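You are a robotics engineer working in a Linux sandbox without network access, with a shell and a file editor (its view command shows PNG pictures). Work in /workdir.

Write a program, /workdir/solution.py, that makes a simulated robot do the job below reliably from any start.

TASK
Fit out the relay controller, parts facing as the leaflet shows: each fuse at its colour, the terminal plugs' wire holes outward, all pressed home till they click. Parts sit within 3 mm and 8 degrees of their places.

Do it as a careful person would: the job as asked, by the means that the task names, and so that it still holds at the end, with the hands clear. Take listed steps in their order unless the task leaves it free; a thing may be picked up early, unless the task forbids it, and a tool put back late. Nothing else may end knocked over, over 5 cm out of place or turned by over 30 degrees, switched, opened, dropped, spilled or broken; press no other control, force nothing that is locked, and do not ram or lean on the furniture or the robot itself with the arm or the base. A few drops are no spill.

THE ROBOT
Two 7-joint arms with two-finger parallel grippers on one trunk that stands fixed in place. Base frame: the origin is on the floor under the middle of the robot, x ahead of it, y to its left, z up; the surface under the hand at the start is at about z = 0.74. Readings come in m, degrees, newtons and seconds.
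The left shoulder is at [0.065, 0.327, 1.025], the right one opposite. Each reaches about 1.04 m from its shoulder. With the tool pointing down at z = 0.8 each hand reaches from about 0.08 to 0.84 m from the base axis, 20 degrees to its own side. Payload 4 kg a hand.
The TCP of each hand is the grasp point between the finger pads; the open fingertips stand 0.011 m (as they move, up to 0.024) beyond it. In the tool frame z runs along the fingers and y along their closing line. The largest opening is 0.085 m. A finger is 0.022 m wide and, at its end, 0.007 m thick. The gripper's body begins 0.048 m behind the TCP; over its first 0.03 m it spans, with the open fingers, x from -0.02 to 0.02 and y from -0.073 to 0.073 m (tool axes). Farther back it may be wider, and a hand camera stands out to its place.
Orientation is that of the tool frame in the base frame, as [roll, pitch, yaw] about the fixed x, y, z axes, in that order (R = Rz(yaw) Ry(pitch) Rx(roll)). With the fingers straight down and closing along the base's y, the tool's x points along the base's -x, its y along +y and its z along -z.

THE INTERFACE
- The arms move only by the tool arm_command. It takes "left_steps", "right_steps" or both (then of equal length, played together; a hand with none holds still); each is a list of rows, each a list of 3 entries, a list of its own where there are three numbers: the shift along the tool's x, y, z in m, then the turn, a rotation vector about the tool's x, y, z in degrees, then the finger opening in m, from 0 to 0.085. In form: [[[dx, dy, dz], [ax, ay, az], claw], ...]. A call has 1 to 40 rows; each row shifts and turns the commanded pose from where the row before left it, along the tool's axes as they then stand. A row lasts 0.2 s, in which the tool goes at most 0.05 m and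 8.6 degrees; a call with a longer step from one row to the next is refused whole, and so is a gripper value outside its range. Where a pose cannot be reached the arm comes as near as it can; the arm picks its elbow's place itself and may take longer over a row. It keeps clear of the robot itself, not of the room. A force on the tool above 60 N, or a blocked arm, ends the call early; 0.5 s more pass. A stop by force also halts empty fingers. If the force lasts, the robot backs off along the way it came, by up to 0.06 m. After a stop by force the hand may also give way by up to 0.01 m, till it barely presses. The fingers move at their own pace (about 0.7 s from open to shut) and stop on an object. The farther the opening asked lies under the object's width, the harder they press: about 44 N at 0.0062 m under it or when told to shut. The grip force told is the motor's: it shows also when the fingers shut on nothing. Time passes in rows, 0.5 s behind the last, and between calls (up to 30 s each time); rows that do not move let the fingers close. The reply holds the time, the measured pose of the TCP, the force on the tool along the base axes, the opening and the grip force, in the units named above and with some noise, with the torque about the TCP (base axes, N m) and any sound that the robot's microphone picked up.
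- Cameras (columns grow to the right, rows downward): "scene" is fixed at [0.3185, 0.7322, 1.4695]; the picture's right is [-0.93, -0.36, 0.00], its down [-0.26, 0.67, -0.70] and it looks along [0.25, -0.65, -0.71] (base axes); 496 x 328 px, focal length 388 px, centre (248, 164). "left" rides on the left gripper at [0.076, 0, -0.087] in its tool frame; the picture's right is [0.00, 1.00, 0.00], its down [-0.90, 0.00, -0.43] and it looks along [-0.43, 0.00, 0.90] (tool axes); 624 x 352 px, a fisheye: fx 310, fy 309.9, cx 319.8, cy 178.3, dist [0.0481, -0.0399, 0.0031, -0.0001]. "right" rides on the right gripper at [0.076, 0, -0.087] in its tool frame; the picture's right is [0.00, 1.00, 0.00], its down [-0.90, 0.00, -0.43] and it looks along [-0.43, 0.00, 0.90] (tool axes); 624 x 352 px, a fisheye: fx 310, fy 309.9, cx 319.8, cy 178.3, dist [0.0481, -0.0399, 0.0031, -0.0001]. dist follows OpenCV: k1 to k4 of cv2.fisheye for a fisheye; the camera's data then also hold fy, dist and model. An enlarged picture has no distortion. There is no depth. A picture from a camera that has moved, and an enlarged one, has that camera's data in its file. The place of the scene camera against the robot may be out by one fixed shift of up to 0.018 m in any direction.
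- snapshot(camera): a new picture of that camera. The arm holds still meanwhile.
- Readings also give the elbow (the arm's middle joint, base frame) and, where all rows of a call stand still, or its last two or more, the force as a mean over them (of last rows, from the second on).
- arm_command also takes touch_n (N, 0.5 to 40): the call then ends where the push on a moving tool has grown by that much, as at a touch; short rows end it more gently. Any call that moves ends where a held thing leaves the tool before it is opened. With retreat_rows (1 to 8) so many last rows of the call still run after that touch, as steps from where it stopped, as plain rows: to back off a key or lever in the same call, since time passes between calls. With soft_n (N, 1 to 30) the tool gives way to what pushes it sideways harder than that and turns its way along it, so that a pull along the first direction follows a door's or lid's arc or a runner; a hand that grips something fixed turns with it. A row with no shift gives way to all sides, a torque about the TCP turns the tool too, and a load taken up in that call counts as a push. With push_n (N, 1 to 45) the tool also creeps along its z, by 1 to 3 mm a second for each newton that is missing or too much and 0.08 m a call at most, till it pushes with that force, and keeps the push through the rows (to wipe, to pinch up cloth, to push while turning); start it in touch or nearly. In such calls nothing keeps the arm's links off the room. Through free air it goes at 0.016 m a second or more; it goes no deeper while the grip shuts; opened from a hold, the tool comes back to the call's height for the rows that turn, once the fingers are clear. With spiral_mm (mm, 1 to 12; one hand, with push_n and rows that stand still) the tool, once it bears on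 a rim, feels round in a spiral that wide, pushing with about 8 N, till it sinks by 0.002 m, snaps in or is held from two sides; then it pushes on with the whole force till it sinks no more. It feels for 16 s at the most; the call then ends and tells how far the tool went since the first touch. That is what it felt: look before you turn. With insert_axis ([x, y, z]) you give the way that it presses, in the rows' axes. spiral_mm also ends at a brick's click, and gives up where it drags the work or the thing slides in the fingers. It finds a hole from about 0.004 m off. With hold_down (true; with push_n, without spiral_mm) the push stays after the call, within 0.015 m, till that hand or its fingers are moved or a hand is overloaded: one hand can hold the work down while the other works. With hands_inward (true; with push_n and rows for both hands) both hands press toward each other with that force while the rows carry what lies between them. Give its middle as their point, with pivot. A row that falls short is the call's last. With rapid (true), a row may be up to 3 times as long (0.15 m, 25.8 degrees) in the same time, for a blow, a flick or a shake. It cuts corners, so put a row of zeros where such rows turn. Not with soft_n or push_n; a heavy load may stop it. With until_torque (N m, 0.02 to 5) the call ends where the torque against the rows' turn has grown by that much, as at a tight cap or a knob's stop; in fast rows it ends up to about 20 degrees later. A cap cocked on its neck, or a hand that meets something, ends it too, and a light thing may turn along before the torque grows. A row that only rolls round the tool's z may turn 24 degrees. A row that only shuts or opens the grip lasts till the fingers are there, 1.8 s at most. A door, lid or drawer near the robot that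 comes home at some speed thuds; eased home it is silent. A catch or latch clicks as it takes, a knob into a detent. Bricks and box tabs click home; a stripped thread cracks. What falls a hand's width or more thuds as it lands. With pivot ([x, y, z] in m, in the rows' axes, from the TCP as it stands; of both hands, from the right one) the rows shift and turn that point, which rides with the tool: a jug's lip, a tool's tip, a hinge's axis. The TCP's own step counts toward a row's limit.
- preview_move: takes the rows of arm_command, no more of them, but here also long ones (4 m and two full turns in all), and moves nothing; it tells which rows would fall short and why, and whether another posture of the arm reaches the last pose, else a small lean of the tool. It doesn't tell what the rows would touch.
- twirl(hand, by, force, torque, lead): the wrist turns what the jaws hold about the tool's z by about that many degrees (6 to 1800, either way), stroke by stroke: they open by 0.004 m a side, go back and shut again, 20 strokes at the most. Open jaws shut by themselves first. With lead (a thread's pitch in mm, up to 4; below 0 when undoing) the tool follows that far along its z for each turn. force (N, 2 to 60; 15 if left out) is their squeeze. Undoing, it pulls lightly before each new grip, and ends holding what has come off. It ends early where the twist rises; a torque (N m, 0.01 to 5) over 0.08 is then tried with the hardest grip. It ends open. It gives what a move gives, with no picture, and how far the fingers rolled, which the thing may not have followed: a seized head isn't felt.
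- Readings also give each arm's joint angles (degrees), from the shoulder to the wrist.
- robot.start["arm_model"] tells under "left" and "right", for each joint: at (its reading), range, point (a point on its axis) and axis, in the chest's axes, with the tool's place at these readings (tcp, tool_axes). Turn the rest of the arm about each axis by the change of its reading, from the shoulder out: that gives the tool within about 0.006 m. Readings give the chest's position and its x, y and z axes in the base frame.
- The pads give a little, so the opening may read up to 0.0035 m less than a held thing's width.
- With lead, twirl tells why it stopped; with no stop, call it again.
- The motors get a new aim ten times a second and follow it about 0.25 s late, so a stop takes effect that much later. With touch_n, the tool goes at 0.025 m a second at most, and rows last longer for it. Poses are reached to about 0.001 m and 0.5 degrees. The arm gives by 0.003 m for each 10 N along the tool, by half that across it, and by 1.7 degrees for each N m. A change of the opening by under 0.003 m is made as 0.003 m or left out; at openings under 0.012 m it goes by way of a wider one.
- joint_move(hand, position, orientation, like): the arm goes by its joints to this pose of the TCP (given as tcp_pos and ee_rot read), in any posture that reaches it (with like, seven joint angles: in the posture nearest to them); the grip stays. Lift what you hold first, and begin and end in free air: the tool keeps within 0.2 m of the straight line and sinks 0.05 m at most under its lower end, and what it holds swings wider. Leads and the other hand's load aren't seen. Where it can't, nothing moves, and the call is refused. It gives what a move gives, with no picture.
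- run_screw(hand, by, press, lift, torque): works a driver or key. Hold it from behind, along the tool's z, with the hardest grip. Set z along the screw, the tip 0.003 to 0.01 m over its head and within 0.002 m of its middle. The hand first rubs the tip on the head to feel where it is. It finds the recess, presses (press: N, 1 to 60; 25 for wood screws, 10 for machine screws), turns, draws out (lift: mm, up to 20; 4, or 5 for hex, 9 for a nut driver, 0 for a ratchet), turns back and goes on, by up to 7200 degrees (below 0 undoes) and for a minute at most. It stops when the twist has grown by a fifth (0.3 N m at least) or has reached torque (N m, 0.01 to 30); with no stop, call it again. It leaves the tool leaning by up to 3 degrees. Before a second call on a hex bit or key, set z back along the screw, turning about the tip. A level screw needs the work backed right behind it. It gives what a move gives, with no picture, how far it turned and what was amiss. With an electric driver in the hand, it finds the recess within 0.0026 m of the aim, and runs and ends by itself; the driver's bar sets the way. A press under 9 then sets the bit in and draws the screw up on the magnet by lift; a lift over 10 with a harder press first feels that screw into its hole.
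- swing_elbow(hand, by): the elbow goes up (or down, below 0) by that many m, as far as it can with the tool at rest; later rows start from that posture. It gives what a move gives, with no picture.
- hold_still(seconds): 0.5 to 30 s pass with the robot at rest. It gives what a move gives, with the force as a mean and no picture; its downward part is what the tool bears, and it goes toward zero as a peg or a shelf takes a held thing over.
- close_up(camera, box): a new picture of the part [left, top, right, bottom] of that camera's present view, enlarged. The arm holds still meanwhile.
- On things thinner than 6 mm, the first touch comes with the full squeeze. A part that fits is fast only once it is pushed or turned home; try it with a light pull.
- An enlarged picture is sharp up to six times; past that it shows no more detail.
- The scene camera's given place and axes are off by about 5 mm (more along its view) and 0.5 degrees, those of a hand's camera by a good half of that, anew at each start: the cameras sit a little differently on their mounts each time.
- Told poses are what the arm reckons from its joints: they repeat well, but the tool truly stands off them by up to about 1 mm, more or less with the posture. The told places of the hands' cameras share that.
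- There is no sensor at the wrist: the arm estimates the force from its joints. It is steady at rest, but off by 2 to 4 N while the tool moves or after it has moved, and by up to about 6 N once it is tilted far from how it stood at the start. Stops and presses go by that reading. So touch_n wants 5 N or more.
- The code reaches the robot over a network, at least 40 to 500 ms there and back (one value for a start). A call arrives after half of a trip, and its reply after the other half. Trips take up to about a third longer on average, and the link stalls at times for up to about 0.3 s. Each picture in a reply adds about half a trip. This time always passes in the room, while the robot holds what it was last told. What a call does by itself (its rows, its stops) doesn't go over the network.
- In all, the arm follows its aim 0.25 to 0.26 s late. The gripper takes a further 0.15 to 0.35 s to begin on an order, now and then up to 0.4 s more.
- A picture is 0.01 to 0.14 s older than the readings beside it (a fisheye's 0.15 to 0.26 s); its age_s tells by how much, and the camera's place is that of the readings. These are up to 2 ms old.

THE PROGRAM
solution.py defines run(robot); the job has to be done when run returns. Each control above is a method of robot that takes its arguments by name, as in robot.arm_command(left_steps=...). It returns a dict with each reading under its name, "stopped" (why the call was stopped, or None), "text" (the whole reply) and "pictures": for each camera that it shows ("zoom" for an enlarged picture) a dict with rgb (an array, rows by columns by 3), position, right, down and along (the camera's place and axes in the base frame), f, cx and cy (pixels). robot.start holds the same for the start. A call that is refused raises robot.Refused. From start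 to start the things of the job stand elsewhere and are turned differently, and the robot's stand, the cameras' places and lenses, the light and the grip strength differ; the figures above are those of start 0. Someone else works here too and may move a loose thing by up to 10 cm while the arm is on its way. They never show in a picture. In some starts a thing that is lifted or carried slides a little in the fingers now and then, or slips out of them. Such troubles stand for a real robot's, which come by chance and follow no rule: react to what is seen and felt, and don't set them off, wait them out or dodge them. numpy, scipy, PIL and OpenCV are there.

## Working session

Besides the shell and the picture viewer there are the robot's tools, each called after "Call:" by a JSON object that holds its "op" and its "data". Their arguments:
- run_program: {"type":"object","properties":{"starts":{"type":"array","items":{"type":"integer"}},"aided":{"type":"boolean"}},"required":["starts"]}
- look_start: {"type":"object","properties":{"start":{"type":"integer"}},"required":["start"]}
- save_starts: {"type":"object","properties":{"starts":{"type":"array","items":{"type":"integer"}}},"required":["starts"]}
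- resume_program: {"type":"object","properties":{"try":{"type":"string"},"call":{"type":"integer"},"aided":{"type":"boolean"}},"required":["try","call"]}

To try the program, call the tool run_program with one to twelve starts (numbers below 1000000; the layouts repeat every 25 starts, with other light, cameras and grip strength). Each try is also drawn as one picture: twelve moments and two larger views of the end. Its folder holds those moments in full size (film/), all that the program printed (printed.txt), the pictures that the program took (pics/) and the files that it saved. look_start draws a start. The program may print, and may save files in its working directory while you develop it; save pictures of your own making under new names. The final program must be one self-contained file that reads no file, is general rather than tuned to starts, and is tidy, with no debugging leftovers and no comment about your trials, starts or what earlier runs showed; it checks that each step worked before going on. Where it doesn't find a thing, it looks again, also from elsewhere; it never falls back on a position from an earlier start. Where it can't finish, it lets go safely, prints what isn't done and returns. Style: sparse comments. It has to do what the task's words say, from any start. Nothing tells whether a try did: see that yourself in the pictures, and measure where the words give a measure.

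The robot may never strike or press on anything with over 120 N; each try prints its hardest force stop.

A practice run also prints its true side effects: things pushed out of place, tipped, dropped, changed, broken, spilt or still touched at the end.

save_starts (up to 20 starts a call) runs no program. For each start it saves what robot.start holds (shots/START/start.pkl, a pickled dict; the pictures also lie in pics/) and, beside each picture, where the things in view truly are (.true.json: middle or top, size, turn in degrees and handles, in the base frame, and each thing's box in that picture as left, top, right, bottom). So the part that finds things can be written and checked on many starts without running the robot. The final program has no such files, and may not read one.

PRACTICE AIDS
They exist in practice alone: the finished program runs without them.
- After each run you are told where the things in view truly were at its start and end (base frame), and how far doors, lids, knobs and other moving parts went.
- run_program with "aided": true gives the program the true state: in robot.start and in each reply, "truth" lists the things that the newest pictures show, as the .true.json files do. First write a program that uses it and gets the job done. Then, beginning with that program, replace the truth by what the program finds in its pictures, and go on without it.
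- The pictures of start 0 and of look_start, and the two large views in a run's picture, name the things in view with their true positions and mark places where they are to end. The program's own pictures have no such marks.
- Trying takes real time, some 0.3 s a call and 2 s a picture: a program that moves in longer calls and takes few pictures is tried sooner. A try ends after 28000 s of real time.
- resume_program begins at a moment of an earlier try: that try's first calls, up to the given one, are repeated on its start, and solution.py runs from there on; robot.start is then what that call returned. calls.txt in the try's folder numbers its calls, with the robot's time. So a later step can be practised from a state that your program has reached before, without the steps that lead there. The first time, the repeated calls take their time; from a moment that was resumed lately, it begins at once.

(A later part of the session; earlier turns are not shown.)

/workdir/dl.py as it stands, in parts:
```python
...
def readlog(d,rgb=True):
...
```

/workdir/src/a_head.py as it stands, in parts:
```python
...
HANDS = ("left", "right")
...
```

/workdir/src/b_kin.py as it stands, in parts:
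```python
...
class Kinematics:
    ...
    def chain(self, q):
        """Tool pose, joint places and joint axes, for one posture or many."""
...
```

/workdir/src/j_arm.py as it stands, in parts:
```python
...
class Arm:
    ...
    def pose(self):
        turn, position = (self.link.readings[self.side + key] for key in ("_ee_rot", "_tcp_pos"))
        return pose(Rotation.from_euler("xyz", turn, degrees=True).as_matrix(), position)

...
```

```bash
cd /workdir && cat > t24.py <<'E'
exec(open('/workdir/dl.py').read())
ok=[];bad=[]
for d in glob.glob('runs/0[12][1-9]_start*'):
    if not os.path.exists(d+'/log.pkl'): continue
    L=readlog(d,False); st=L[0][2]
    if 'arm_model' not in st: continue
    K={h:Kinematics(st['arm_model'][h],pose(np.array(st['chest axes']).T,st['chest position'])) for h in HANDS}
    for name,k,o in L:
        if name!='joint_move' or 'like' not in k: continue
        h=k['hand']; q=np.array(o[h+'_joint angles'] if isinstance(o,dict) else k['like']); P=K[h].chain(q)[1]
        line=np.vstack([np.linspace(P[1],P[3],6)[3:],np.linspace(P[3],P[5],6)]); r=np.linalg.norm(line[:,:2]-st['chest position'][:2],axis=1); i=r.argmin()
        (ok if isinstance(o,dict) else bad).append((round(r[i],3),*line[i].round(2),*q[:4].round(),h[0]))
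print(len(ok))
for a in sorted(set(ok))[:14]: print(*a)
print('bad')
for a in sorted(set(bad))[:8]: print(*a)
E
python3 t24.py
```

```text
1602
0.035 0.03 0.0 1.06 76.0 40.0 -24.0 128.0 r
0.056 0.06 -0.0 1.28 91.0 44.0 -3.0 101.0 r
0.061 0.06 0.02 0.99 73.0 52.0 -24.0 125.0 r
0.062 0.04 -0.04 1.1 69.0 31.0 -31.0 134.0 r
0.062 0.05 -0.04 1.1 69.0 32.0 -31.0 134.0 r
0.066 0.06 0.04 1.15 88.0 54.0 -11.0 113.0 r
0.067 0.06 0.03 1.24 91.0 59.0 1.0 84.0 r
0.07 0.06 0.03 1.24 90.0 59.0 1.0 84.0 r
0.072 0.06 0.04 1.03 59.0 54.0 -45.0 121.0 r
0.075 0.06 0.04 1.1 85.0 52.0 -11.0 115.0 r
0.08 0.05 -0.06 1.08 71.0 35.0 -28.0 139.0 r
0.081 0.08 0.03 1.05 66.0 45.0 -30.0 123.0 r
0.082 0.08 0.03 1.05 66.0 44.0 -29.0 123.0 r
0.083 0.08 0.03 1.04 81.0 42.0 -8.0 123.0 r
bad
0.083 0.03 -0.08 1.23 88.0 40.0 -33.0 142.0 r
0.096 0.1 0.0 1.28 85.0 52.0 -1.0 78.0 r
0.108 0.1 0.02 1.25 84.0 58.0 -1.0 72.0 r
0.108 0.11 -0.02 1.15 83.0 68.0 0.0 64.0 r
0.214 0.19 -0.1 1.2 40.0 9.0 -23.0 132.0 r
0.262 0.19 0.18 1.38 51.0 21.0 2.0 103.0 l
0.263 0.22 -0.14 1.32 34.0 16.0 -24.0 113.0 r
0.275 0.25 -0.12 1.29 36.0 22.0 -22.0 113.0 r
```

```bash
cd /workdir && ls && wc -l src/*.py && cat mk.sh && cat src/a_head.py src/c_shapes.py src/d_things.py
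```

```text
__pycache__
a.txt
ab.sh
b.txt
board_fit.pkl
board_fit2.pkl
board_fit3.pkl
board_fit4.pkl
body.py
calib.pkl
cat.py
colours.pkl
dev2.py
devlib.py
dl.py
fin.py
fit_board.py
fit_board2.py
fit_board3.py
fit_board4.py
fit_fing.py
fit_parts.py
fit_racks.py
fitm.py
found_a.pkl
found_b.pkl
furn_a.pkl
furn_b.pkl
gs.py
hooks.py
hs.py
lg.py
lst.py
mk.sh
mont.py
old_vision.py
ortho.py
parts_fit.pkl
pics
rec.py
replay.py
runs
sh.py
shots
solution.py
src
src_v1
st0.pkl
st0.py
start0
t1.py
t10.py
t11.py
t12.py
t13.py
t14.py
t15.py
t16.py
t17.py
t18.py
t2.py
t20.py
t21.py
t22.py
t23.py
t24.py
t3.py
t4.py
t5.py
t6.py
t7.py
t8.py
t9.py
t_kin.py
t_kin2.py
t_orth.py
tr.sh
v
x1.py
x2.py
x3.py
x4.py
x5.py
x6.py
x7.py
x8.py
xb.py
xj.sh
xm.sh
  113 src/a_head.py
  105 src/b_kin.py
  144 src/c_shapes.py
  123 src/d_things.py
  151 src/e_pictures.py
   43 src/f_hand.py
  114 src/g_find.py
  254 src/h_parts.py
  202 src/i_plan.py
  247 src/j_arm.py
  508 src/k_job.py
 2004 total
cd /workdir && cat src/*.py hooks.py rec.py > solution.py && python3 -m py_compile solution.py && wc -l solution.py
"""Fits fuses, terminal plugs, modules, knob and relays to the relay controller."""
from collections import namedtuple
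from contextlib import suppress
from functools import cache, cached_property

import cv2
import numpy as np
from scipy import ndimage
from scipy.optimize import linear_sum_assignment
from scipy.spatial import ConvexHull, KDTree
from scipy.spatial.transform import Rotation

MM = 0.001
HANDS = ("left", "right")
EX, EY, EZ = np.eye(3)
TABLE = 0.74

# Each stuff's colour, how much its brightness varies and how glossy it is.
PALETTE = {
    "mat": ((130, 155, 168), 0.3, 0.0), "grey": ((140, 139, 135), 0.3, 0.0), "black": ((36, 36, 36), 0.5, 0.1),
    "paper": ((200, 192, 175), 0.2, 0.0), "metal": ((175, 175, 172), 0.5, 0.5), "laminate": ((32, 96, 50), 0.3, 0.4),
    "red": ((160, 42, 36), 0.45, 0.2), "blue": ((45, 78, 150), 0.5, 0.15), "yellow": ((205, 170, 35), 0.45, 0.2),
    "green": ((55, 150, 72), 0.35, 0.2), "orange": ((200, 102, 28), 0.35, 0.2), "purple": ((88, 42, 128), 0.35, 0.2),
    "olive": ((135, 150, 90), 0.3, 0.5), "brass": ((105, 88, 42), 0.45, 0.3),
}
STUFFS = list(PALETTE)


def vec(*v):
    return np.array(v, float)


def unit(v):
    return v / (np.linalg.norm(v, axis=-1, keepdims=True) + 1e-12)


def level(v):
    return unit(v * (EX + EY))


def rot(axis, degrees):
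    x, y, z = unit(np.asarray(axis, float))
    k = np.array([[0, -z, y], [z, 0, -x], [-y, x, 0]])
    a = np.radians(degrees)[..., None, None]
    return np.eye(3) + np.sin(a) * k + (1 - np.cos(a)) * (k @ k)


def rotvec(R):
    return Rotation.from_matrix(R).as_rotvec()


def from_rotvec(v):
    return rot(v, np.degrees(np.linalg.norm(v)))


def angle(R):
    return float(np.degrees(np.arccos(np.clip((np.trace(R) - 1) / 2, -1, 1))))


def wrap(degrees):
    return (degrees + 180) % 360 - 180


def heading(v):
    return float(np.degrees(np.arctan2(v[1], v[0])))


def pose(R=None, p=(0, 0, 0)):
    T = np.eye(4)
    if R is not None:
        T[:3, :3] = R
    T[:3, 3] = p
    return T


def inv(T):
    return pose(T[:3, :3].T, -T[:3, :3].T @ T[:3, 3])


def apply(T, points):
    return np.asarray(points) @ T[:3, :3].T + T[:3, 3]


def shifted(T, by):
    return pose(T[:3, :3], T[:3, 3] + by)


def gap(A, B):
    """Distance and angle between two poses."""
    return float(np.linalg.norm(A[:3, 3] - B[:3, 3])), angle(A[:3, :3].T @ B[:3, :3])


def close(A, B, distance, degrees):
    return bool(np.less(gap(A, B), (distance, degrees)).all())


def blend(A, B, share):
    turn = from_rotvec(share * rotvec(A[:3, :3].T @ B[:3, :3]))
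    return pose(A[:3, :3] @ turn, A[:3, 3] + share * (B[:3, 3] - A[:3, 3]))


def toward(a, b):
    """The smallest turn that takes direction a to direction b."""
    axis = np.cross(a, b)
    if np.linalg.norm(axis) < 1e-6:
        axis = np.cross(a, np.eye(3)[np.abs(a).argmin()])
    return rot(axis, np.degrees(np.arccos(np.clip(unit(a) @ unit(b), -1, 1))))


def downward(yaw=0.0, lean=0.0, roll=0.0):
    """Tool axes, fingers down; at yaw 0 the camera is on the robot's side and lean points the fingers ahead."""
    return rot(EZ, yaw) @ rot(EY, -lean) @ rot(EX, roll) @ np.diag([-1.0, 1.0, -1.0])



# ---------------------------------------------------------------- shapes

def block(stuff, size, z, at=(0, 0), bevel=0.0):
    """A box, or with one number for its size an upright cylinder, in mm; without thickness it is a mark."""
    half = np.broadcast_to(size, 2) / 2
    return stuff, MM * np.array([[*(at - half), z[0]], [*(at + half), z[-1]]]), np.isscalar(size), bevel * MM


def slabs(origins, directions, boxes):
    """Where each ray enters and leaves each box, axis by axis."""
    slope = 1 / np.where(np.abs(directions) < 1e-9, 1e-9, directions)[:, None]
    origins = np.broadcast_to(origins, directions.shape)[:, None]
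    a, b = (boxes[:, 0] - origins) * slope, (boxes[:, 1] - origins) * slope
    return np.minimum(a, b), np.maximum(a, b)


def hidden(points, eye, screens):
    """Which points lie behind the screens, each a pose with its boxes."""
    out = np.zeros(len(points), bool)
    for T, boxes in screens:
        local = apply(inv(T), points)
        enter, leave = slabs(local, apply(inv(T), eye) - local, boxes)
        out |= (np.maximum(enter.max(2), 0) < np.minimum(leave.min(2), 1)).any(1)
    return out


def corners(boxes):
    pick = np.array([[i, j, k] for i in (0, 1) for j in (0, 1) for k in (0, 1)])
    return boxes[:, pick, np.arange(3)]


def spaced(lo, hi, step):
    return np.linspace(lo, hi, 1 + int(np.ceil((hi - lo) / step - 1e-6)))


def grid(*axes):
    return np.stack(np.meshgrid(*axes, indexing="ij"), -1)


def box_skin(box, step):
    """Points all over a box, with their normals."""
    points, normals = [], []
    for k in range(3):
        for side in (0, 1):
            face = grid(*(box[side, i:i + 1] if i == k else spaced(*box[:, i], step) for i in range(3))).reshape(-1, 3)
            points.append(face)
            normals.append(np.tile(np.eye(3)[k] * (2 * side - 1), (len(face), 1)))
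    return np.vstack(points), np.vstack(normals)


class Shape:
    """Blocks, with points along their edges."""

    def __init__(self, blocks, spacing=1.0):
        stuffs, self.boxes, self.round, bevels = (np.array(c) for c in zip(*blocks))
        self.stuffs = np.array([STUFFS.index(s) for s in stuffs])
        self.solid = (self.boxes[:, 1] > self.boxes[:, 0]).all(1)
        self.lo, self.hi = self.boxes[:, 0].min(0), self.boxes[:, 1].max(0)
        self.middle, self.reach = (self.lo + self.hi) / 2, np.linalg.norm(self.hi - self.lo) / 2
        sizes = self.boxes[:, 1] - self.boxes[:, 0]
        trim = np.minimum(0.1 * MM + 0.45 * bevels[:, None], sizes / 3) + 0.15 * sizes * np.outer(self.round, EX + EY)
        self.cores = (self.boxes + np.stack([trim, -trim], 1))[self.solid]
        lines = []
        for box, is_round, bevel in zip(self.boxes, self.round, bevels):
            lines += (self.cylinder_lines if is_round else self.box_lines)(box.mean(0), (box[1] - box[0]) / 2, bevel)
        start, end, n1, n2, bevel, flank = (np.array(c) for c in zip(*lines))
        lengths = np.linalg.norm(end - start, axis=1)
        counts = np.maximum(1, lengths / (spacing * MM)).astype(int)
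        line = np.repeat(np.arange(len(counts)), counts)
        share = np.concatenate([(np.arange(n) + 0.75) / (n + 0.5) for n in counts])[:, None]
        points, directions = start[line] + share * (end - start)[line], ((end - start) / lengths[:, None])[line]
        self.edges = points, directions, n1[line], n2[line], bevel[line], flank[line]
        self.skins = {}

    def box_lines(self, centre, half, bevel):
        lines, half = [], half - bevel
        face = (half == 0) * np.sign(centre - self.boxes[0].mean(0))
        for k in np.flatnonzero(half):
            d, a, b = np.roll(np.eye(3), -k, 0)
            for n1, n2 in ((a, b), (-a, -b)) + (() if face.any() else ((a, -b), (-a, b))):
                mid = centre + half * (n1 + n2)
                lines.append((mid - half * d, mid + half * d, *((face, face) if face.any() else (n1, n2)), bevel, 0))
        return lines

    def cylinder_lines(self, centre, half, bevel):
        lines = [(centre - half * EZ, centre + half * EZ, EX, EX, half[0], s) for s in (1, -1) if half[2]]
        for a in np.linspace(0, 2 * np.pi, int(np.clip(half[0] * 5000, 8, 48)), endpoint=False):
            out = vec(np.cos(a), np.sin(a), 0)
            for up in (EZ, -EZ) if half[2] else (EZ * np.sign(centre - self.boxes[0].mean(0)),):
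                mid, along = centre + (half - bevel) * (out + up), np.cross(EZ, out) * 0.2 * MM
                lines.append((mid - along, mid + along, out if half[2] else up, up, bevel, 0))
        return lines

    def outline(self, eye):
        """The edge points that face the eye, their directions, and which are mere creases."""
        p, d, n1, n2, bevel, flank = self.edges
        sight = unit(eye - p)
        c1, c2 = (sight * n1).sum(1), (sight * n2).sum(1)
        across = unit(np.cross(d, sight))
        across *= np.where(flank != 0, flank, np.sign((across * (n1 + n2)).sum(1)))[:, None]
        crease = (np.minimum(c1, c2) > 0) & (flank == 0)
        p = p + bevel[:, None] * np.where(crease[:, None], (n1 + n2) * 0.7071, across)
        facing = (flank != 0) | np.where(crease, np.minimum(c1, c2) > 0.12, np.maximum(c1, c2) > 0.02)
        i = np.flatnonzero(facing & (np.abs((d * sight).sum(1)) < 0.97))
        i = i[~hidden(p[i], eye, [(np.eye(4), self.cores)])]
        return p[i], d[i], crease[i] & (n1 != n2).any(1)[i]

    def cast(self, origins, directions):
        """How far each ray goes and which stuff it meets; -1 for none."""
        boxes = self.boxes + np.outer(~self.solid, (-2e-5, 2e-5))[:, :, None]
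        enter, leave = slabs(origins, directions, boxes)
        for i in np.flatnonzero(self.round):
            o, d = (origins - boxes[i].mean(0))[..., :2], directions[:, :2]
            a, b = (d * d).sum(1) + 1e-12, (o * d).sum(1)
            root = b * b - a * ((o * o).sum(-1) - (np.ptp(boxes[i, :, 0]) / 2) ** 2)
            half = np.where(root > 0, np.sqrt(np.abs(root)), -1.0)
            enter[:, i, :2], leave[:, i, :2] = ((-b - half) / a)[:, None], ((half - b) / a)[:, None]
        way = np.where(enter.max(2) < leave.min(2), enter.max(2), np.inf)
        return way.min(1), np.where(np.isfinite(way.min(1)), self.stuffs[way.argmin(1)], -1)

    def skin(self, step):
        """Points all over the outside, their normals and their stuffs."""
        if step not in self.skins:
            pieces = []
            for i in np.flatnonzero(self.solid):
                box = self.boxes[i]
                p, n = box_skin(box, step)
                if self.round[i]:
                    out = (p - box.mean(0)) * (EX + EY)
                    p = p - out + unit(out) * np.abs(out).max(1, keepdims=True)
                    n = np.where(n[:, 2:] == 0, unit(out), n)
                outside = self.depth(p + n * 1e-4, self.cores - vec(1, -1)[:, None] * 1e-4) <= 0
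                pieces.append((p[outside], n[outside], np.full(outside.sum(), self.stuffs[i])))
            self.skins[step] = [np.concatenate(c) for c in zip(*pieces)]
        return self.skins[step]

    def depth(self, points, boxes=None, sole=0.0):
        """How deep the points lie in a block, counted from its sides or top; below 0 outside."""
        boxes = self.boxes[self.solid] if boxes is None else boxes
        over = points[:, None] - boxes[:, 0]
        over[..., 2] = np.where(over[..., 2] > -sole, np.inf, over[..., 2])
        return np.minimum(over, boxes[:, 1] - points[:, None]).min(2).max(1)


# ---------------------------------------------------------------- the parts and the furniture

class Kind:
    """A sort of part; its origin is where it rests on its socket, z up.

    A slim one does not stand by itself and is held firmly only by its faces; a keyed one tells its way round by a long side.
    """

    def __init__(self, blocks, turns=(0,), spacing=0.7, slim=False, keyed=False, handles=()):
        self.shape, self.turns = Shape(blocks, spacing), [pose(rot(EZ, a)) for a in turns]
        self.slim, self.keyed, self.handles = slim, keyed, handles
        self.closings = [*(rot(EZ, a)[:, 0] for a in range(0, 180, 30 if self.shape.round[0] else 90)), EZ]
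        self.stuffs = np.unique(self.shape.stuffs)
        self.telling = [self.shape.stuffs[0], *(k for k in self.stuffs if STUFFS[k] == "olive")]
        self.cell = self.shape.reach / 9
        self.entry = -self.shape.lo[2] or 10.5 * MM

    @cached_property
    def hull(self):
        points = self.shape.skin(2.5 * MM)[0]
        return points[ConvexHull(points).vertices]

    @cached_property
    def body(self):
        points = self.shape.skin(4 * MM)[0]
        return points[points[:, 2] > -1e-6]

    @cached_property
    def rests(self):
        """The part's directions that can point up while it lies still."""
        boxes = self.shape.boxes
        centre = np.average(boxes.mean(1), 0, np.prod(boxes[:, 1] - boxes[:, 0], 1))
        ups = [EZ]
        for up in -ConvexHull(self.hull).equations[:, :3]:
            heights = self.hull @ up
            feet = ((self.hull - centre) @ toward(EZ, up))[heights < heights.min() + 0.2 * MM, :2]
            stands = ConvexHull(feet, qhull_options="QJ").equations[:, 2].max() < -0.3 * MM
            if stands and (np.array(ups) @ up).max() < 0.999:
                ups.append(up)
        return np.array(ups)

    @cached_property
    def templates(self):
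        """Lines of sight all round, and for each the share of every stuff in a grid of cells."""
        k = np.arange(240) + 0.5
        z, a = 1 - k / 120, k * 2.39996
        sights = np.stack([np.sqrt(1 - z * z) * np.cos(a), np.sqrt(1 - z * z) * np.sin(a), z], 1)
        frames = np.array([toward(EZ, s) for s in sights])
        steps = (np.arange(38) - 18.5) * self.cell / 2
        rays = grid(steps, steps, [-0.1]).reshape(-1, 3)
        met = np.array([self.shape.cast(self.shape.middle + rays @ F.T, np.tile(F[:, 2], (len(rays), 1)))[1] for F in frames])
        shares = (met.reshape(-1, 19, 2, 19, 2, 1) == self.stuffs).mean((2, 4), dtype=np.float32)
        return frames, shares.reshape(len(frames), -1)

    @cached_property
    def area(self):
        return self.templates[1].sum(1).mean() * self.cell ** 2

    def unrest(self, T):
        """How unlikely the part is to lie that way on a bare table: high, or on its head."""
        def height(up):
            return self.shape.middle @ up - (self.hull @ up).min()
        return 15 * (height(T[2, :3]) - min(map(height, self.rests))) + 0.08 * (T[2, 2] < -0.5)

    def apart(self, A, B):
        """Distance and angle between two poses, alike turns of the part not counted."""
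        return (np.linalg.norm(apply(A, self.shape.middle) - apply(B, self.shape.middle)),
                min(gap(A @ S, B)[1] for S in self.turns))


def module(colour, size, *blocks):
    return Kind([block(colour, size, (0, 1.6), bevel=0.2), block("black", (20, 8), (-9, 0)), *blocks],
                handles=[2 + i for i, (_, box, *_) in enumerate(blocks) if np.ptp(box[:, 2]) > 5 * MM])


FUSE_COLOURS = ("red", "blue", "yellow", "green")
PARTS = {f"{c} fuse": Kind([block(c, (18.4, 4.9), (0, 10.3), bevel=0.4), block(c, (19.1, 5.8), (10.3, 12.4), bevel=0.4),
                            *(block("metal", (5.3, 0.9), (-6.5, 0), (x, 0)) for x in (-4.7, 4.7))], (0, 180), 0.5, slim=True)
         for c in FUSE_COLOURS}
PARTS["plug"] = Kind([block("green", (21.1, 12.5), (0, 14), bevel=0.5), block("green", (19, 7), (-8, 0), bevel=0.4),
                      *(block("metal", 3.6, (14,), (x, 0.4)) for x in (-7.5, -2.5, 2.5, 7.5)),
                      *(block("black", (3.6, 0), (2.6, 8.2), (x, -6.25)) for x in (-7.5, -2.5, 2.5, 7.5))], spacing=0.6, keyed=True)
PARTS["display module"] = module("blue", (48, 30), block("black", (44, 20), (1.6, 9.5), (0, -3), 0.3),
                                 block("olive", (39, 15), (9.5,), (0, -3)), block("metal", (22, 3), (1.6, 5.4), (0, 11), 0.3))
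PARTS["control module"] = module("purple", (50, 28), block("metal", (20.2, 20.2), (1.6, 9.4), (-13, 0), 0.3),
                                 block("black", (14, 12), (1.6, 2.8), (12, 0)))
PARTS["radio module"] = module("red", (30, 28), block("metal", (18.2, 20.2), (1.6, 9.6), (-3, 0), 0.3),
                               block("orange", 5, (1.6, 20), (11, 9), 0.3))
PARTS["knob"] = Kind([block("metal", 19, (0, 11), bevel=0.2), block("metal", 18, (11, 15.7), bevel=1),
                      block("metal", 13, (15.7,)), block("black", 6.5, (0,))], range(0, 360, 15))
PARTS["relay"] = Kind([block("orange", (21, 27), (3, 31), bevel=1), block("black", (21, 26.7), (0, 3), bevel=0.3),
                       *(block("brass", (4.9, 1.3), (-9, 0), (x, y)) for x in (-5.2, 5.2) for y in (-7, 7))], (0, 180))

# The board's origin is the middle of its top; its plugs' side is -y.
COLUMNS = (-98, -57, -16, 25)
MODULE_PLACES = {"display module": (86, 46), "control module": (86, -2), "radio module": (68, -50)}
BOARD_HEIGHT = 12.6 * MM
BOARD = Shape([
    block("laminate", (249.6, 149.6), (-1.6, 0)), block("grey", (283, 160), (-12.6, -9.6)),
    *(block("black", (25, 31), (0, 11), (x, 38), 0.5) for x in COLUMNS),
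    *(block("black", (24, 10), (0, 8.5), (x, -10), 0.5) for x in COLUMNS),
    *(block("paper", (22.4, 7.3), (0,), (x, -23)) for x in COLUMNS),
    *(block("green", (25.6, 13.5), (0, 10), (x, -54), 0.3) for x in COLUMNS),
    *(block("laminate", (20.7, 8.8), (10,), (x, -54)) for x in COLUMNS),
    *(block("black", (26.4, 14.5), (0, 10), at, 0.3) for at in MODULE_PLACES.values()),
    block("metal", (13, 13), (0, 5.8), (108, -50)), block("metal", 6, (5.8, 19.5), (108, -50))], 2)
RACKS = [Shape([block("grey", (196, width), (0, height), bevel=0.3),
                *(block("black", pocket, (height,), (x, 0)) for x in places)], 2)
         for width, height, pocket, places in (
             (29, 11.5, (15.8, 2), (-72, -24, 24, 72)), (33, 13, (20.8, 8.8), (-72, -24, 24, 72)),
             (42.5, 14.5, (17.2, 16), (-72, -24, 24, 72)), (48.6, 13.5, (21.7, 9.9), (-67, 6, 71)))]
LEAFLET = Shape([block("paper", (420, 297), (-2, 0), (0, 148.5))], 4)
LEAFLET_FOOT = Shape([block("paper", (420, 195), (0, 1), (0, 97.5))], 4)
LEAFLET_SLOPE = pose(rot(EX, 60))


def places(colours):
    """Name and pose on the board of every part, in the leaflet's order."""
    rows = [*((f"{c} fuse", x, -10, 8.5) for c, x in zip(colours, COLUMNS)), *(("plug", x, -54, 10) for x in COLUMNS),
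            *((name, *at, 10) for name, at in MODULE_PLACES.items()), ("knob", 108, -50, 9), *(("relay", x, 38, 11) for x in COLUMNS)]
    return [(name, pose(p=vec(*at) * MM)) for name, *at in rows]
```

```bash
cd /workdir && cat src/e_pictures.py src/h_parts.py
```

```text
# ---------------------------------------------------------------- pictures

def sample(image, uv, how=cv2.INTER_LINEAR):
    flat = np.asarray(uv, np.float32).reshape(-1, 2)
    padded = np.zeros((-(-len(flat) // 512) * 512 or 512, 2), np.float32)
    padded[:len(flat)] = flat
    out = cv2.remap(image, padded.reshape(-1, 512, 2), None, how, borderMode=cv2.BORDER_REPLICATE)
    return out.reshape(len(padded), -1)[:len(flat)].reshape(np.shape(uv)[:-1] + image.shape[2:])


def camera_pose(picture):
    R = np.stack([picture["right"], picture["down"], picture["along"]], 1)
    return pose(Rotation.from_matrix(R).as_matrix(), picture["position"])


LEVELS = np.linspace(np.log(12), np.log(267), 48)


@cache
def likelihoods():
    """For each colour, in steps of its logarithm, how likely each stuff is to show it."""
    def split(tone):
        return tone - tone.mean(-1, keepdims=True), tone.mean(-1)
    tint, light = split(grid(LEVELS, LEVELS, LEVELS).reshape(-1, 3).astype(np.float32))
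    table = np.zeros((len(light), len(STUFFS)), np.float32)
    for k, (colour, spread, gloss) in enumerate(PALETTE.values()):
        for shade, share in ((1, 0.8), (0.5, 0.2)):
            for white, weight in ((0, 1), (20, gloss + 0.1), (50, gloss), (100, gloss / 2), (220, gloss / 4)):
                centre, bright = split(np.log(np.minimum(vec(*colour) * shade + white, 255) + 12))
                strength = np.linalg.norm(centre)
                along = (tint - centre) @ unit(centre)
                wide, narrow = 0.045 + 0.16 * strength, 0.045 + 0.06 * strength
                off = ((tint - centre) ** 2).sum(1) - along ** 2
                far = (along / wide) ** 2 + off / narrow ** 2 + ((light - bright) / spread) ** 2
                table[:, k] += share * weight / (wide * narrow * spread) * (1 + far / 8) ** -6
        table[:, k] /= table[:, k].sum()
    return np.log(table * len(light) + 0.3)


class View:
    """An enlarged picture of a hand's camera, with the fingers as screens in front of it."""

    def __init__(self, picture, shift, gain, tool, opening):
        self.f, self.centre = picture["f"], vec(picture["cx"], picture["cy"]) - 0.5
        self.size = vec(*picture["rgb"].shape[1::-1])
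        self.T = camera_pose(picture) @ pose(p=shift)
        self.rgb = cv2.GaussianBlur(picture["rgb"], (0, 0), 0.7)
        self.gain, self.tool, self.opening = gain, tool, opening
        self.screens = [(tool, finger_boxes(opening))]

    @property
    def eye(self):
        return self.T[:3, 3]

    def project(self, points):
        p = apply(inv(self.T), points)
        return self.centre + self.f * p[..., :2] / np.maximum(p[..., 2:], 0.01)

    def shows(self, uv, border=3):
        return ((uv >= border) & (uv <= self.size - 1 - border)).all(-1)

    def on_level(self, uv, z):
        m = (np.asarray(uv, float) - self.centre) / self.f
        d = np.concatenate([m, np.ones_like(m[..., :1])], -1) @ self.T[:3, :3].T
        return self.eye + d * (z - self.eye[2]) / np.minimum(d[..., 2:], -1e-3)

    def scale(self, point):
        """Pixels to a metre at that point."""
        return self.f / max(apply(inv(self.T), point)[2], 0.01)

    def tone(self, uv):
        return np.log(sample(self.rgb, uv).astype(np.float32) + 12)

    def stuffs(self, uv):
        """The log-likelihood of each stuff at these pixels."""
        rgb = sample(self.rgb, uv)
        tone = np.log(rgb * np.where(rgb.min(-1, keepdims=True) > 225, 1, self.gain) + 12)
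        i = np.clip((tone - LEVELS[0]) / (LEVELS[1] - LEVELS[0]) + 0.5, 0, 47).astype(int)
        return likelihoods()[i @ (48 * 48, 48, 1)]


class Edges:
    """The edges in one picture that lie near those of a posed shape."""

    def __init__(self, shape, T, view, reach, screens=(), most=500):
        p, d, crease = shape.outline(apply(inv(T), view.eye))
        uv = view.project(apply(T, p))
        i = np.flatnonzero(view.shows(uv))
        i = i[~hidden(apply(T, p[i]), view.eye, [*screens, *view.screens])]
        self.share = len(i) / max(len(p), 1)
        i = i[::1 + len(i) // most]
        self.view, self.points, uv = view, p[i], uv[i]
        along = unit(view.project(apply(T, p[i] + d[i] * 1e-4)) - uv)
        self.normal = along[:, ::-1] * vec(-1, 1)
        self.scale = view.scale(apply(T, p[i].mean(0) if len(i) else shape.middle))
        pixels = max(2.0, reach * self.scale)
        pitch = max(0.7, pixels / 12)
        t = np.arange(-np.ceil(pixels / pitch) - 3, np.ceil(pixels / pitch) + 4) * pitch
        spread = vec(-1, 0, 1) * max(1.2, 0.35 * MM * self.scale)
        taps = uv[:, None, None] + t[:, None, None] * self.normal[:, None, None] + spread[:, None] * along[:, None, None]
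        change = ndimage.gaussian_filter1d(view.tone(taps).mean(2), max(0.8, 0.08 * MM * self.scale / pitch), 1, 1)
        force = np.linalg.norm(change - 0.6 * change.mean(2, keepdims=True), axis=2)[:, 2:-2]
        force, t = force * max(2.0, 0.3 * MM * self.scale / pitch), t[2:-2]
        peak = (force[:, 1:-1] >= force[:, :-2]) & (force[:, 1:-1] > force[:, 2:])
        merit = peak * np.tanh(force[:, 1:-1] / 0.25) * np.exp(-(t[1:-1] / pixels) ** 2)
        k, rows = merit.argmax(1) + 1, np.arange(len(i))
        a, b, c = force[rows, k - 1], force[rows, k], force[rows, k + 1]
        offset = t[k] + pitch * np.clip((a - c) / (2 * np.minimum(a - 2 * b + c, -1e-9)), -1, 1)
        self.found, self.miss = uv + offset[:, None] * self.normal, offset / self.scale
        self.trust = np.where(crease[i], 0.5, 1.0)
        self.weight = self.trust * peak[rows, k - 1] * np.clip((b - 0.012) / 0.06, 0, 1)

    def errors(self, T):
        return ((self.view.project(apply(T, self.points)) - self.found) * self.normal).sum(1) / self.scale

    def match(self):
        """The share of the shape's edges that the picture shows in their places."""
        within = max(0.35 * MM, 1.1 / self.scale)
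        return (self.weight * np.exp(-(self.miss / within) ** 2)).sum() / (self.trust.sum() + 3)


def refine(shape, T, views, prior, reaches, screens=()):
    """Lays the shape's edges on the pictures'; prior(T) gives a function that tells misfits in units of their spread."""
    for reach in reaches:
        edges = [Edges(shape, T, view, reach * MM, screens) for view in views]
        weights, misfits = np.concatenate([e.weight for e in edges]), prior(T)
        width = 0.45 * max(reach * MM, 1.5 / min(e.scale for e in edges))

        def moved(x):
            turn = from_rotvec(x[3:])
            return T @ pose(turn, x[:3] + shape.middle - turn @ shape.middle)

        def residuals(x):
            return np.concatenate([*(e.errors(moved(x)) / width for e in edges), misfits(moved(x)), x[:3] / 0.004, x[3:] / 0.15])
        x = np.zeros(6)
        first = residuals(x)
        J = np.stack([(residuals(1e-5 * e) - first) / 1e-5 for e in np.eye(6)], 1)
        for _ in range(3):
            r = first + J @ x
            w = np.ones(len(r))
            w[:len(weights)] = weights / (1 + r[:len(weights)] ** 2) ** 2
            x = x - np.linalg.solve((J.T * w) @ J, (J.T * w) @ r)
        T = moved(x)
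    return T


def level_at(z, spread):
    """The prior of a thing that stands level with its origin at that height."""
    return lambda _: lambda T: np.r_[T[2, :2] / 1e-4, (T[2, 3] - z) / spread]


# ---------------------------------------------------------------- finding the parts

def near(solids, point, reach):
    def within(T, shape):
        local = apply(inv(T), point)
        return np.linalg.norm(local - np.clip(local, shape.lo, shape.hi)) < reach
    return [solid for solid in solids if within(*solid)]


def screens_of(solids):
    return [(T, shape.cores) for T, shape in solids]


def sunk(points, solids):
    """How deep each point lies in the solids."""
    return np.max([np.full(len(points), -1.0), *(shape.depth(apply(inv(T), points), sole=2 * MM) for T, shape in solids)], 0)


def aligned(T, shape, view):
    """The pose, shifted over the table to where this view shows the shape."""
    def prior(_):
        return lambda P: np.r_[(P[:3, 3] - T[:3, 3]) / (vec(1, 1, 0.05) * MM), rotvec(P[:3, :3] @ T[:3, :3].T) / (1e-4, 1e-4, 2e-3)]
    if view.shows(view.project(apply(T, shape.edges[0]))).sum() < 80:
        return T
    return refine(shape, T, [view], prior, (6, 3.5, 2, 1.2))


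class Sight:
    """What a view shows that the known solids do not explain; paper may show any colour."""

    def __init__(self, view, solids):
        self.view, self.solids = view, []
        self.allowed = np.zeros((*(view.size[::-1] // 2 + 1).astype(int), 2), np.uint8)
        self.paint(view.screens, [[-1] * len(boxes) for _, boxes in view.screens])
        self.learn(solids)

    def learn(self, solids):
        solids = [(T if shape is LEAFLET else aligned(T, shape, self.view), shape) for T, shape in solids]
        self.paint([(T, shape.boxes) for T, shape in solids], [shape.stuffs for _, shape in solids])
        self.solids += solids

    def paint(self, screens, stuffs):
        view = self.view
        masks = np.zeros((len(STUFFS) + 1, *self.allowed.shape[:2]), np.uint8)
        masks[STUFFS.index("mat")] = 1
        for (T, boxes), layers in zip(screens, stuffs):
            for points, k in zip(apply(T, corners(boxes + vec(-1, 1)[:, None] * 1.2 * MM)), layers):
                if apply(inv(view.T), points)[:, 2].max() > 0.02:
                    cv2.fillConvexPoly(masks[k], cv2.convexHull((view.project(points) / 2).round().astype(np.int32)), 1)
        masks[:-1] |= masks[STUFFS.index("paper")]
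        self.allowed |= np.packbits(masks, 0).transpose(1, 2, 0)

    def odds(self, uv):
        """How much likelier each stuff is than the backdrop, from -1 to 1."""
        allowed = np.unpackbits(sample(self.allowed, uv / 2, cv2.INTER_NEAREST), -1)[..., :len(STUFFS) + 1] > 0
        stuffs = self.view.stuffs(uv)
        backdrop = np.where(allowed[..., :-1], stuffs, -9).max(-1, keepdims=True)
        return np.tanh((stuffs - backdrop) / 3) * (self.view.shows(uv, 0) & ~allowed[..., -1])[..., None]

    def seeds(self, names):
        """Spots that have the colours of these parts: strength, name and place."""
        view = self.view
        pitch = 1.5 * MM * view.scale(view.on_level(view.size / 2, TABLE))
        uv = grid(np.arange(0, view.size[0], pitch), np.arange(0, view.size[1], pitch))
        odds, found = np.maximum(self.odds(uv), 0), []
        strange = (ndimage.uniform_filter(odds.max(-1), 3) > 0.35).astype(np.uint8)
        odds[cv2.dilate(cv2.erode(strange, np.ones((37, 37))), np.ones((43, 43))) > 0] = 0
        for name in names:
            kind = PARTS[name]
            layer = ndimage.gaussian_filter(odds[..., kind.telling].max(-1), np.sqrt(kind.area) / (9 * MM))
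            at = np.argwhere((layer > 0.15) & (layer == ndimage.maximum_filter(layer, int(kind.shape.reach / MM))))
            ring = np.array([rot(EZ, a)[:2, 0] for a in range(0, 360, 30)]) * kind.shape.reach / (1.2 * MM)
            around = np.sort(sample(layer, (at[:, None] + ring)[..., ::-1]), 1)[:, -4:].mean(1)
            found += [(s, name, view.on_level(p * pitch, TABLE + 0.01))
                      for s, p in zip(layer[tuple(at.T)] - around, at) if s > 0.15]
        return found

    def guesses(self, kind, point):
        """Poses whose templates fit about that point, best first, each with its score and whether it lies flat."""
        view, (frames, shares) = self.view, kind.templates
        F = toward(EZ, unit(point - view.eye))
        steps = (np.arange(83) - 41) * kind.cell / 2
        fine = self.odds(view.project(point + grid(steps, steps, [0])[:, :, 0] @ F.T))[..., kind.stuffs]
        fine = cv2.GaussianBlur(fine.astype(np.float32), (0, 0), 0.6)
        cells = grid(*[np.arange(-14, 15) * 2.0] * 2, [0])[:, :, 0]
        turns, middles, scores = [], [], []
        for roll in (rot(EZ, a) for a in range(0, 360, 12)):
            patch = sample(fine, (cells @ roll.T)[..., 1::-1] + 41).reshape(29, 29, -1)
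            windows = np.lib.stride_tricks.sliding_window_view(patch, (19, 19, len(kind.stuffs)))
            fits = windows.reshape(121, -1) @ shares.T
            turns.append(F @ roll @ frames.transpose(0, 2, 1))
            middles.append(point + cells[9:20, 9:20].reshape(-1, 3)[fits.argmax(0)] @ (F @ roll).T * kind.cell / 2)
            scores.append(fits.max(0) * kind.cell ** 2 / kind.area)
        turns, middles, scores = (np.concatenate(c) for c in (turns, middles, scores))
        nearness = turns[:, 2] @ kind.rests.T
        guesses = []
        for flat, count in ((True, 5), (False, 2)):
            left = np.where((nearness.max(1) > 0.98) == flat, scores, -np.inf)
            for _ in range(count):
                i = left.argmax()
                R = toward(turns[i] @ kind.rests[nearness[i].argmax()], EZ) @ turns[i] if flat else turns[i]
                if left[i] > max(0.6 * scores.max(), 0.1):
                    guesses.append((scores[i], pose(R, middles[i] - R @ kind.shape.middle), flat))
                for S in kind.turns:
                    left[(turns * (turns[i] @ S[:3, :3])).sum((1, 2)) > 2.6] = -np.inf
        return sorted(guesses, key=lambda g: -g[0])

    def colour_fit(self, kind, T, screens):
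        """How well the colours bear out the part at that pose and end at its outline, 1 at best."""
        eye, middle = self.view.eye, apply(T, kind.shape.middle)
        steps = (np.arange(38) - 18.5) * kind.cell * 0.6
        rays = unit(middle - eye + grid(steps, steps, [0]).reshape(-1, 3) @ toward(EZ, middle - eye).T)
        way, stuff = kind.shape.cast(apply(inv(T), eye), rays @ T[:3, :3])
        odds = self.odds(self.view.project(eye + rays))
        seen = np.flatnonzero(stuff >= 0)
        seen = seen[~hidden(eye + rays[seen] * way[seen, None], eye, screens + self.view.screens)]
        off = ndimage.distance_transform_edt((stuff < 0).reshape(38, 38)).ravel()
        around = np.maximum(odds[(off > 1) & (off < 5)], 0)
        spill = np.maximum(around[:, kind.telling].max(1), 0.6 * around[:, kind.stuffs].max(1))
        return (odds[seen, stuff[seen]].sum() - spill.sum()) / (len(seen) + 12)

    def score(self, kind, T, screens):
        return self.colour_fit(kind, T, screens) + Edges(kind.shape, T, self.view, 0.8 * MM, screens).match()


def settle(kind, T, eye, solids):
    """Slides the pose along the line of sight to its lowest clear place; the tenon may be sunk in furniture."""
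    way = eye - apply(T, kind.shape.middle)
    way /= way[2]
    T = shifted(T, way * (TABLE - apply(T, kind.hull)[:, 2].min()))
    body = apply(T, kind.body)
    lift = 0.0
    while lift < 0.04 and (depth := sunk(body + lift * way, solids).max()) > 1.3 * MM:
        lift += max(depth - 1.2 * MM, 0.7 * MM)
    depth = sunk(body + lift * way, solids).max()
    if depth > 0 and sunk(body + (lift + depth) * way, solids).max() < 0.1 * MM:
        lift += depth
    return shifted(T, lift * way)


def fit_part(kind, guesses, sights, expected=None):
    """The best of the guesses once laid on the pictures' edges: its score, near 2 at best, and its pose."""
    views, eye = [sight.view for sight in sights], sights[0].view.eye
    solids = near(sights[0].solids, apply(guesses[0][1], kind.shape.middle), kind.shape.reach + 0.02)
    screens = screens_of(solids)

    def leaning(T):
        return sunk(apply(T, kind.shape.skin(4 * MM)[0]), solids).max() > -2 * MM

    def tried(T, flat, reaches):
        def resting(now):
            height = apply(settle(kind, now, eye, solids), kind.shape.middle)[2]
            spread = MM * (1 if len(views) > 1 and not flat and leaning(now) else 0.05)
            up = kind.rests[(kind.rests @ now[2, :3]).argmax()]
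            return lambda P: np.r_[(apply(P, kind.shape.middle)[2] - height) / spread, flat * P[:2, :3] @ up / 0.002]
        T = refine(kind.shape, T, views, resting, reaches, screens)
        doubt = 0.12 * (not flat) if leaning(T) else 0.3 * (not flat) + kind.unrest(T)
        if expected is not None and np.less(kind.apart(T, expected), (6 * MM, 20)).all():
            doubt -= 0.15
        return np.mean([sight.score(kind, T, screens) for sight in sights]) - doubt, T, flat
    tries = sorted((tried(settle(kind, T, eye, solids), flat, (2.5, 1.6, 1)) for _, T, flat in guesses), key=lambda t: -t[0])
    tries = [tried(T, flat, (1.5, 1, 0.7)) for _, T, flat in tries[:2]] + [tried(tries[0][1], False, (2, 1.4, 1, 0.7))]
    return max(tries, key=lambda t: t[0])[:2]


def fit_held(kind, held, sight, screens=()):
    """Score and pose in the tool's frame of a part between the pads, where it can only have slid and swung."""
    tool = sight.view.tool
    T, axis, anchor = tool @ held, held[1, :3], apply(inv(held), fingertip(0.02) * EZ)

    def tried(P, reaches, slide, swing):
        def misfits(Q):
            slid = (apply(Q, anchor) - apply(T, anchor)) @ tool[:3, :3]
            tipped = (Q[:3, :3] @ axis) @ tool[:3, [0, 2]]
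            return np.r_[slid / vec(slide, 0.1, slide) / MM, tipped / 0.002, rotvec(Q[:3, :3].T @ T[:3, :3]) / swing]
        P = refine(kind.shape, P, [sight.view], lambda _: misfits, reaches, screens)
        distance, turn = kind.apart(P, T)
        return sight.score(kind, P, list(screens)) - 12 * distance - 0.006 * turn - 0.1 * (swing > 0.01), P
    best = tried(T, (2, 1.2, 0.8, 0.5), 0.12, 0.001)
    first = best  #DEV
    if best[0] < 1.3 or kind.apart(best[1], T)[0] > MM:
        pivot = pose(tool[:3, :3], apply(T, anchor))
        starts = (pivot @ pose(rot(EY, swing), MM * vec(x, 0, z)) @ inv(pivot) @ T
                  for swing in (-16, 0, 16) for x in (-4, 0, 4) for z in (-3, 0, 3, 6))
        other = max((tried(P, (2.5, 1.5), 0.5, 1) for P in starts), key=lambda t: t[0])[1]
        straight = pose(T[:3, :3], apply(other, kind.shape.middle) - T[:3, :3] @ kind.shape.middle)
        best = max(best, tried(other, (1.2, 0.8, 0.5), 0.5, 1), tried(straight, (1.5, 1, 0.7, 0.5), 0.5, 0.001),
                   key=lambda t: t[0])
    if best is not first: trace("  (stiff fit", first[0], *kind.apart(first[1], T) * vec(1000, 1), ")")  #DEV
    return best[0], inv(tool) @ best[1]


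def plug_facing(T, sights):
    """A plug's pose, turned round if the long side that shows best has holes where it should be blank, or the reverse."""
    x, middle = np.arange(-9.75, 10, 0.5), PARTS["plug"].shape.middle
    for sight in sights:
        squareness = unit(apply(inv(T), sight.view.eye) - middle)[1]
        band = apply(T, grid(x, [6.25 * np.sign(squareness)], [4, 5.5, 7]).reshape(-1, 3) * MM)
        screens = sight.view.screens + screens_of(near(sight.solids, band[0], 0.05))
        if abs(squareness) > 0.25 and hidden(band, sight.view.eye, screens).mean() < 0.3:
            green = sight.view.tone(sight.view.project(band))[:, 1].reshape(-1, 3).mean(1)
            stripes = abs((np.gradient(green)[3:-3] * np.hanning(34) * np.exp(0.4j * np.pi * x[3:-3])).mean())
            trace("  stripes", stripes * 100, squareness)  #DEV
            return T if (stripes > 0.007) == (squareness < 0) else T @ pose(rot(EZ, 180))
    return T


def overlap(name, T, parts):
    """The share of the part's core that lies within the others, each a name with a pose."""
    shape = PARTS[name].shape
    core = apply(T, shape.skin(4 * MM)[0] * 0.7 + shape.middle * 0.3)
    return (sunk(core, [(P, PARTS[other].shape) for other, P in parts]) > 0).mean()


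def candidates(sights, wanted):
    """Score, name and pose of whatever might be one of the wanted parts."""
    spots = []
    for strength, name, point, sight in sorted(((*seed, s) for s in sights for seed in s.seeds(set(wanted))), key=lambda s: -s[0]):
        uv, scale, reach = sight.view.project(point), sight.view.scale(point), PARTS[name].shape.reach
        entry = (strength ** 2 * scale * min(min(*uv, *(sight.view.size - uv)) / scale / reach + 0.01, 1.3), point, sight)
        same = [entries for other, entries in spots if other == name and np.linalg.norm(entries[0][1] - point) < 0.9 * reach]
        same[0].append(entry) if same else spots.append((name, [entry]))
    for name in sorted(set(wanted)):
        kind, sure = PARTS[name], []
        queue = sorted((sorted(e, key=lambda e: -e[0]) for other, e in spots if other == name), key=lambda e: -e[0][0])
        for entries in queue[:wanted.count(name) + 8]:
            for _, point, sight in entries[:2]:
                guesses = sight.guesses(kind, point)
                if not guesses or overlap(name, guesses[0][1], sure) > 0.3:
                    break
                score, T = fit_part(kind, guesses, [sight])
                yield score, name, T
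                if score > 1.35 and overlap(name, T, sure) < 0.1:
                    sure.append((name, T))
                if not 0.6 < score < 1.35:
                    break
            if len(sure) == wanted.count(name):
                break


def find_parts(sights, wanted):
    """Looks for the parts in the list, the large ones first; gives the name and pose of each that is found."""
    wanted, found = list(wanted), []
    for small in (False, True, None):
        names, before = [name for name in wanted if small in (None, PARTS[name].area < 4e-4)], len(found)
        for score, name, T in sorted(candidates(sights, names), key=lambda c: -c[0]) if names else ():
            if score > 0.9 and name in wanted and overlap(name, T, found) < 0.1:
                found.append((name, T))
                wanted.remove(name)
        for sight in sights if wanted else ():
            sight.learn([(T, PARTS[name].shape) for name, T in found[before:]])
    return found
```

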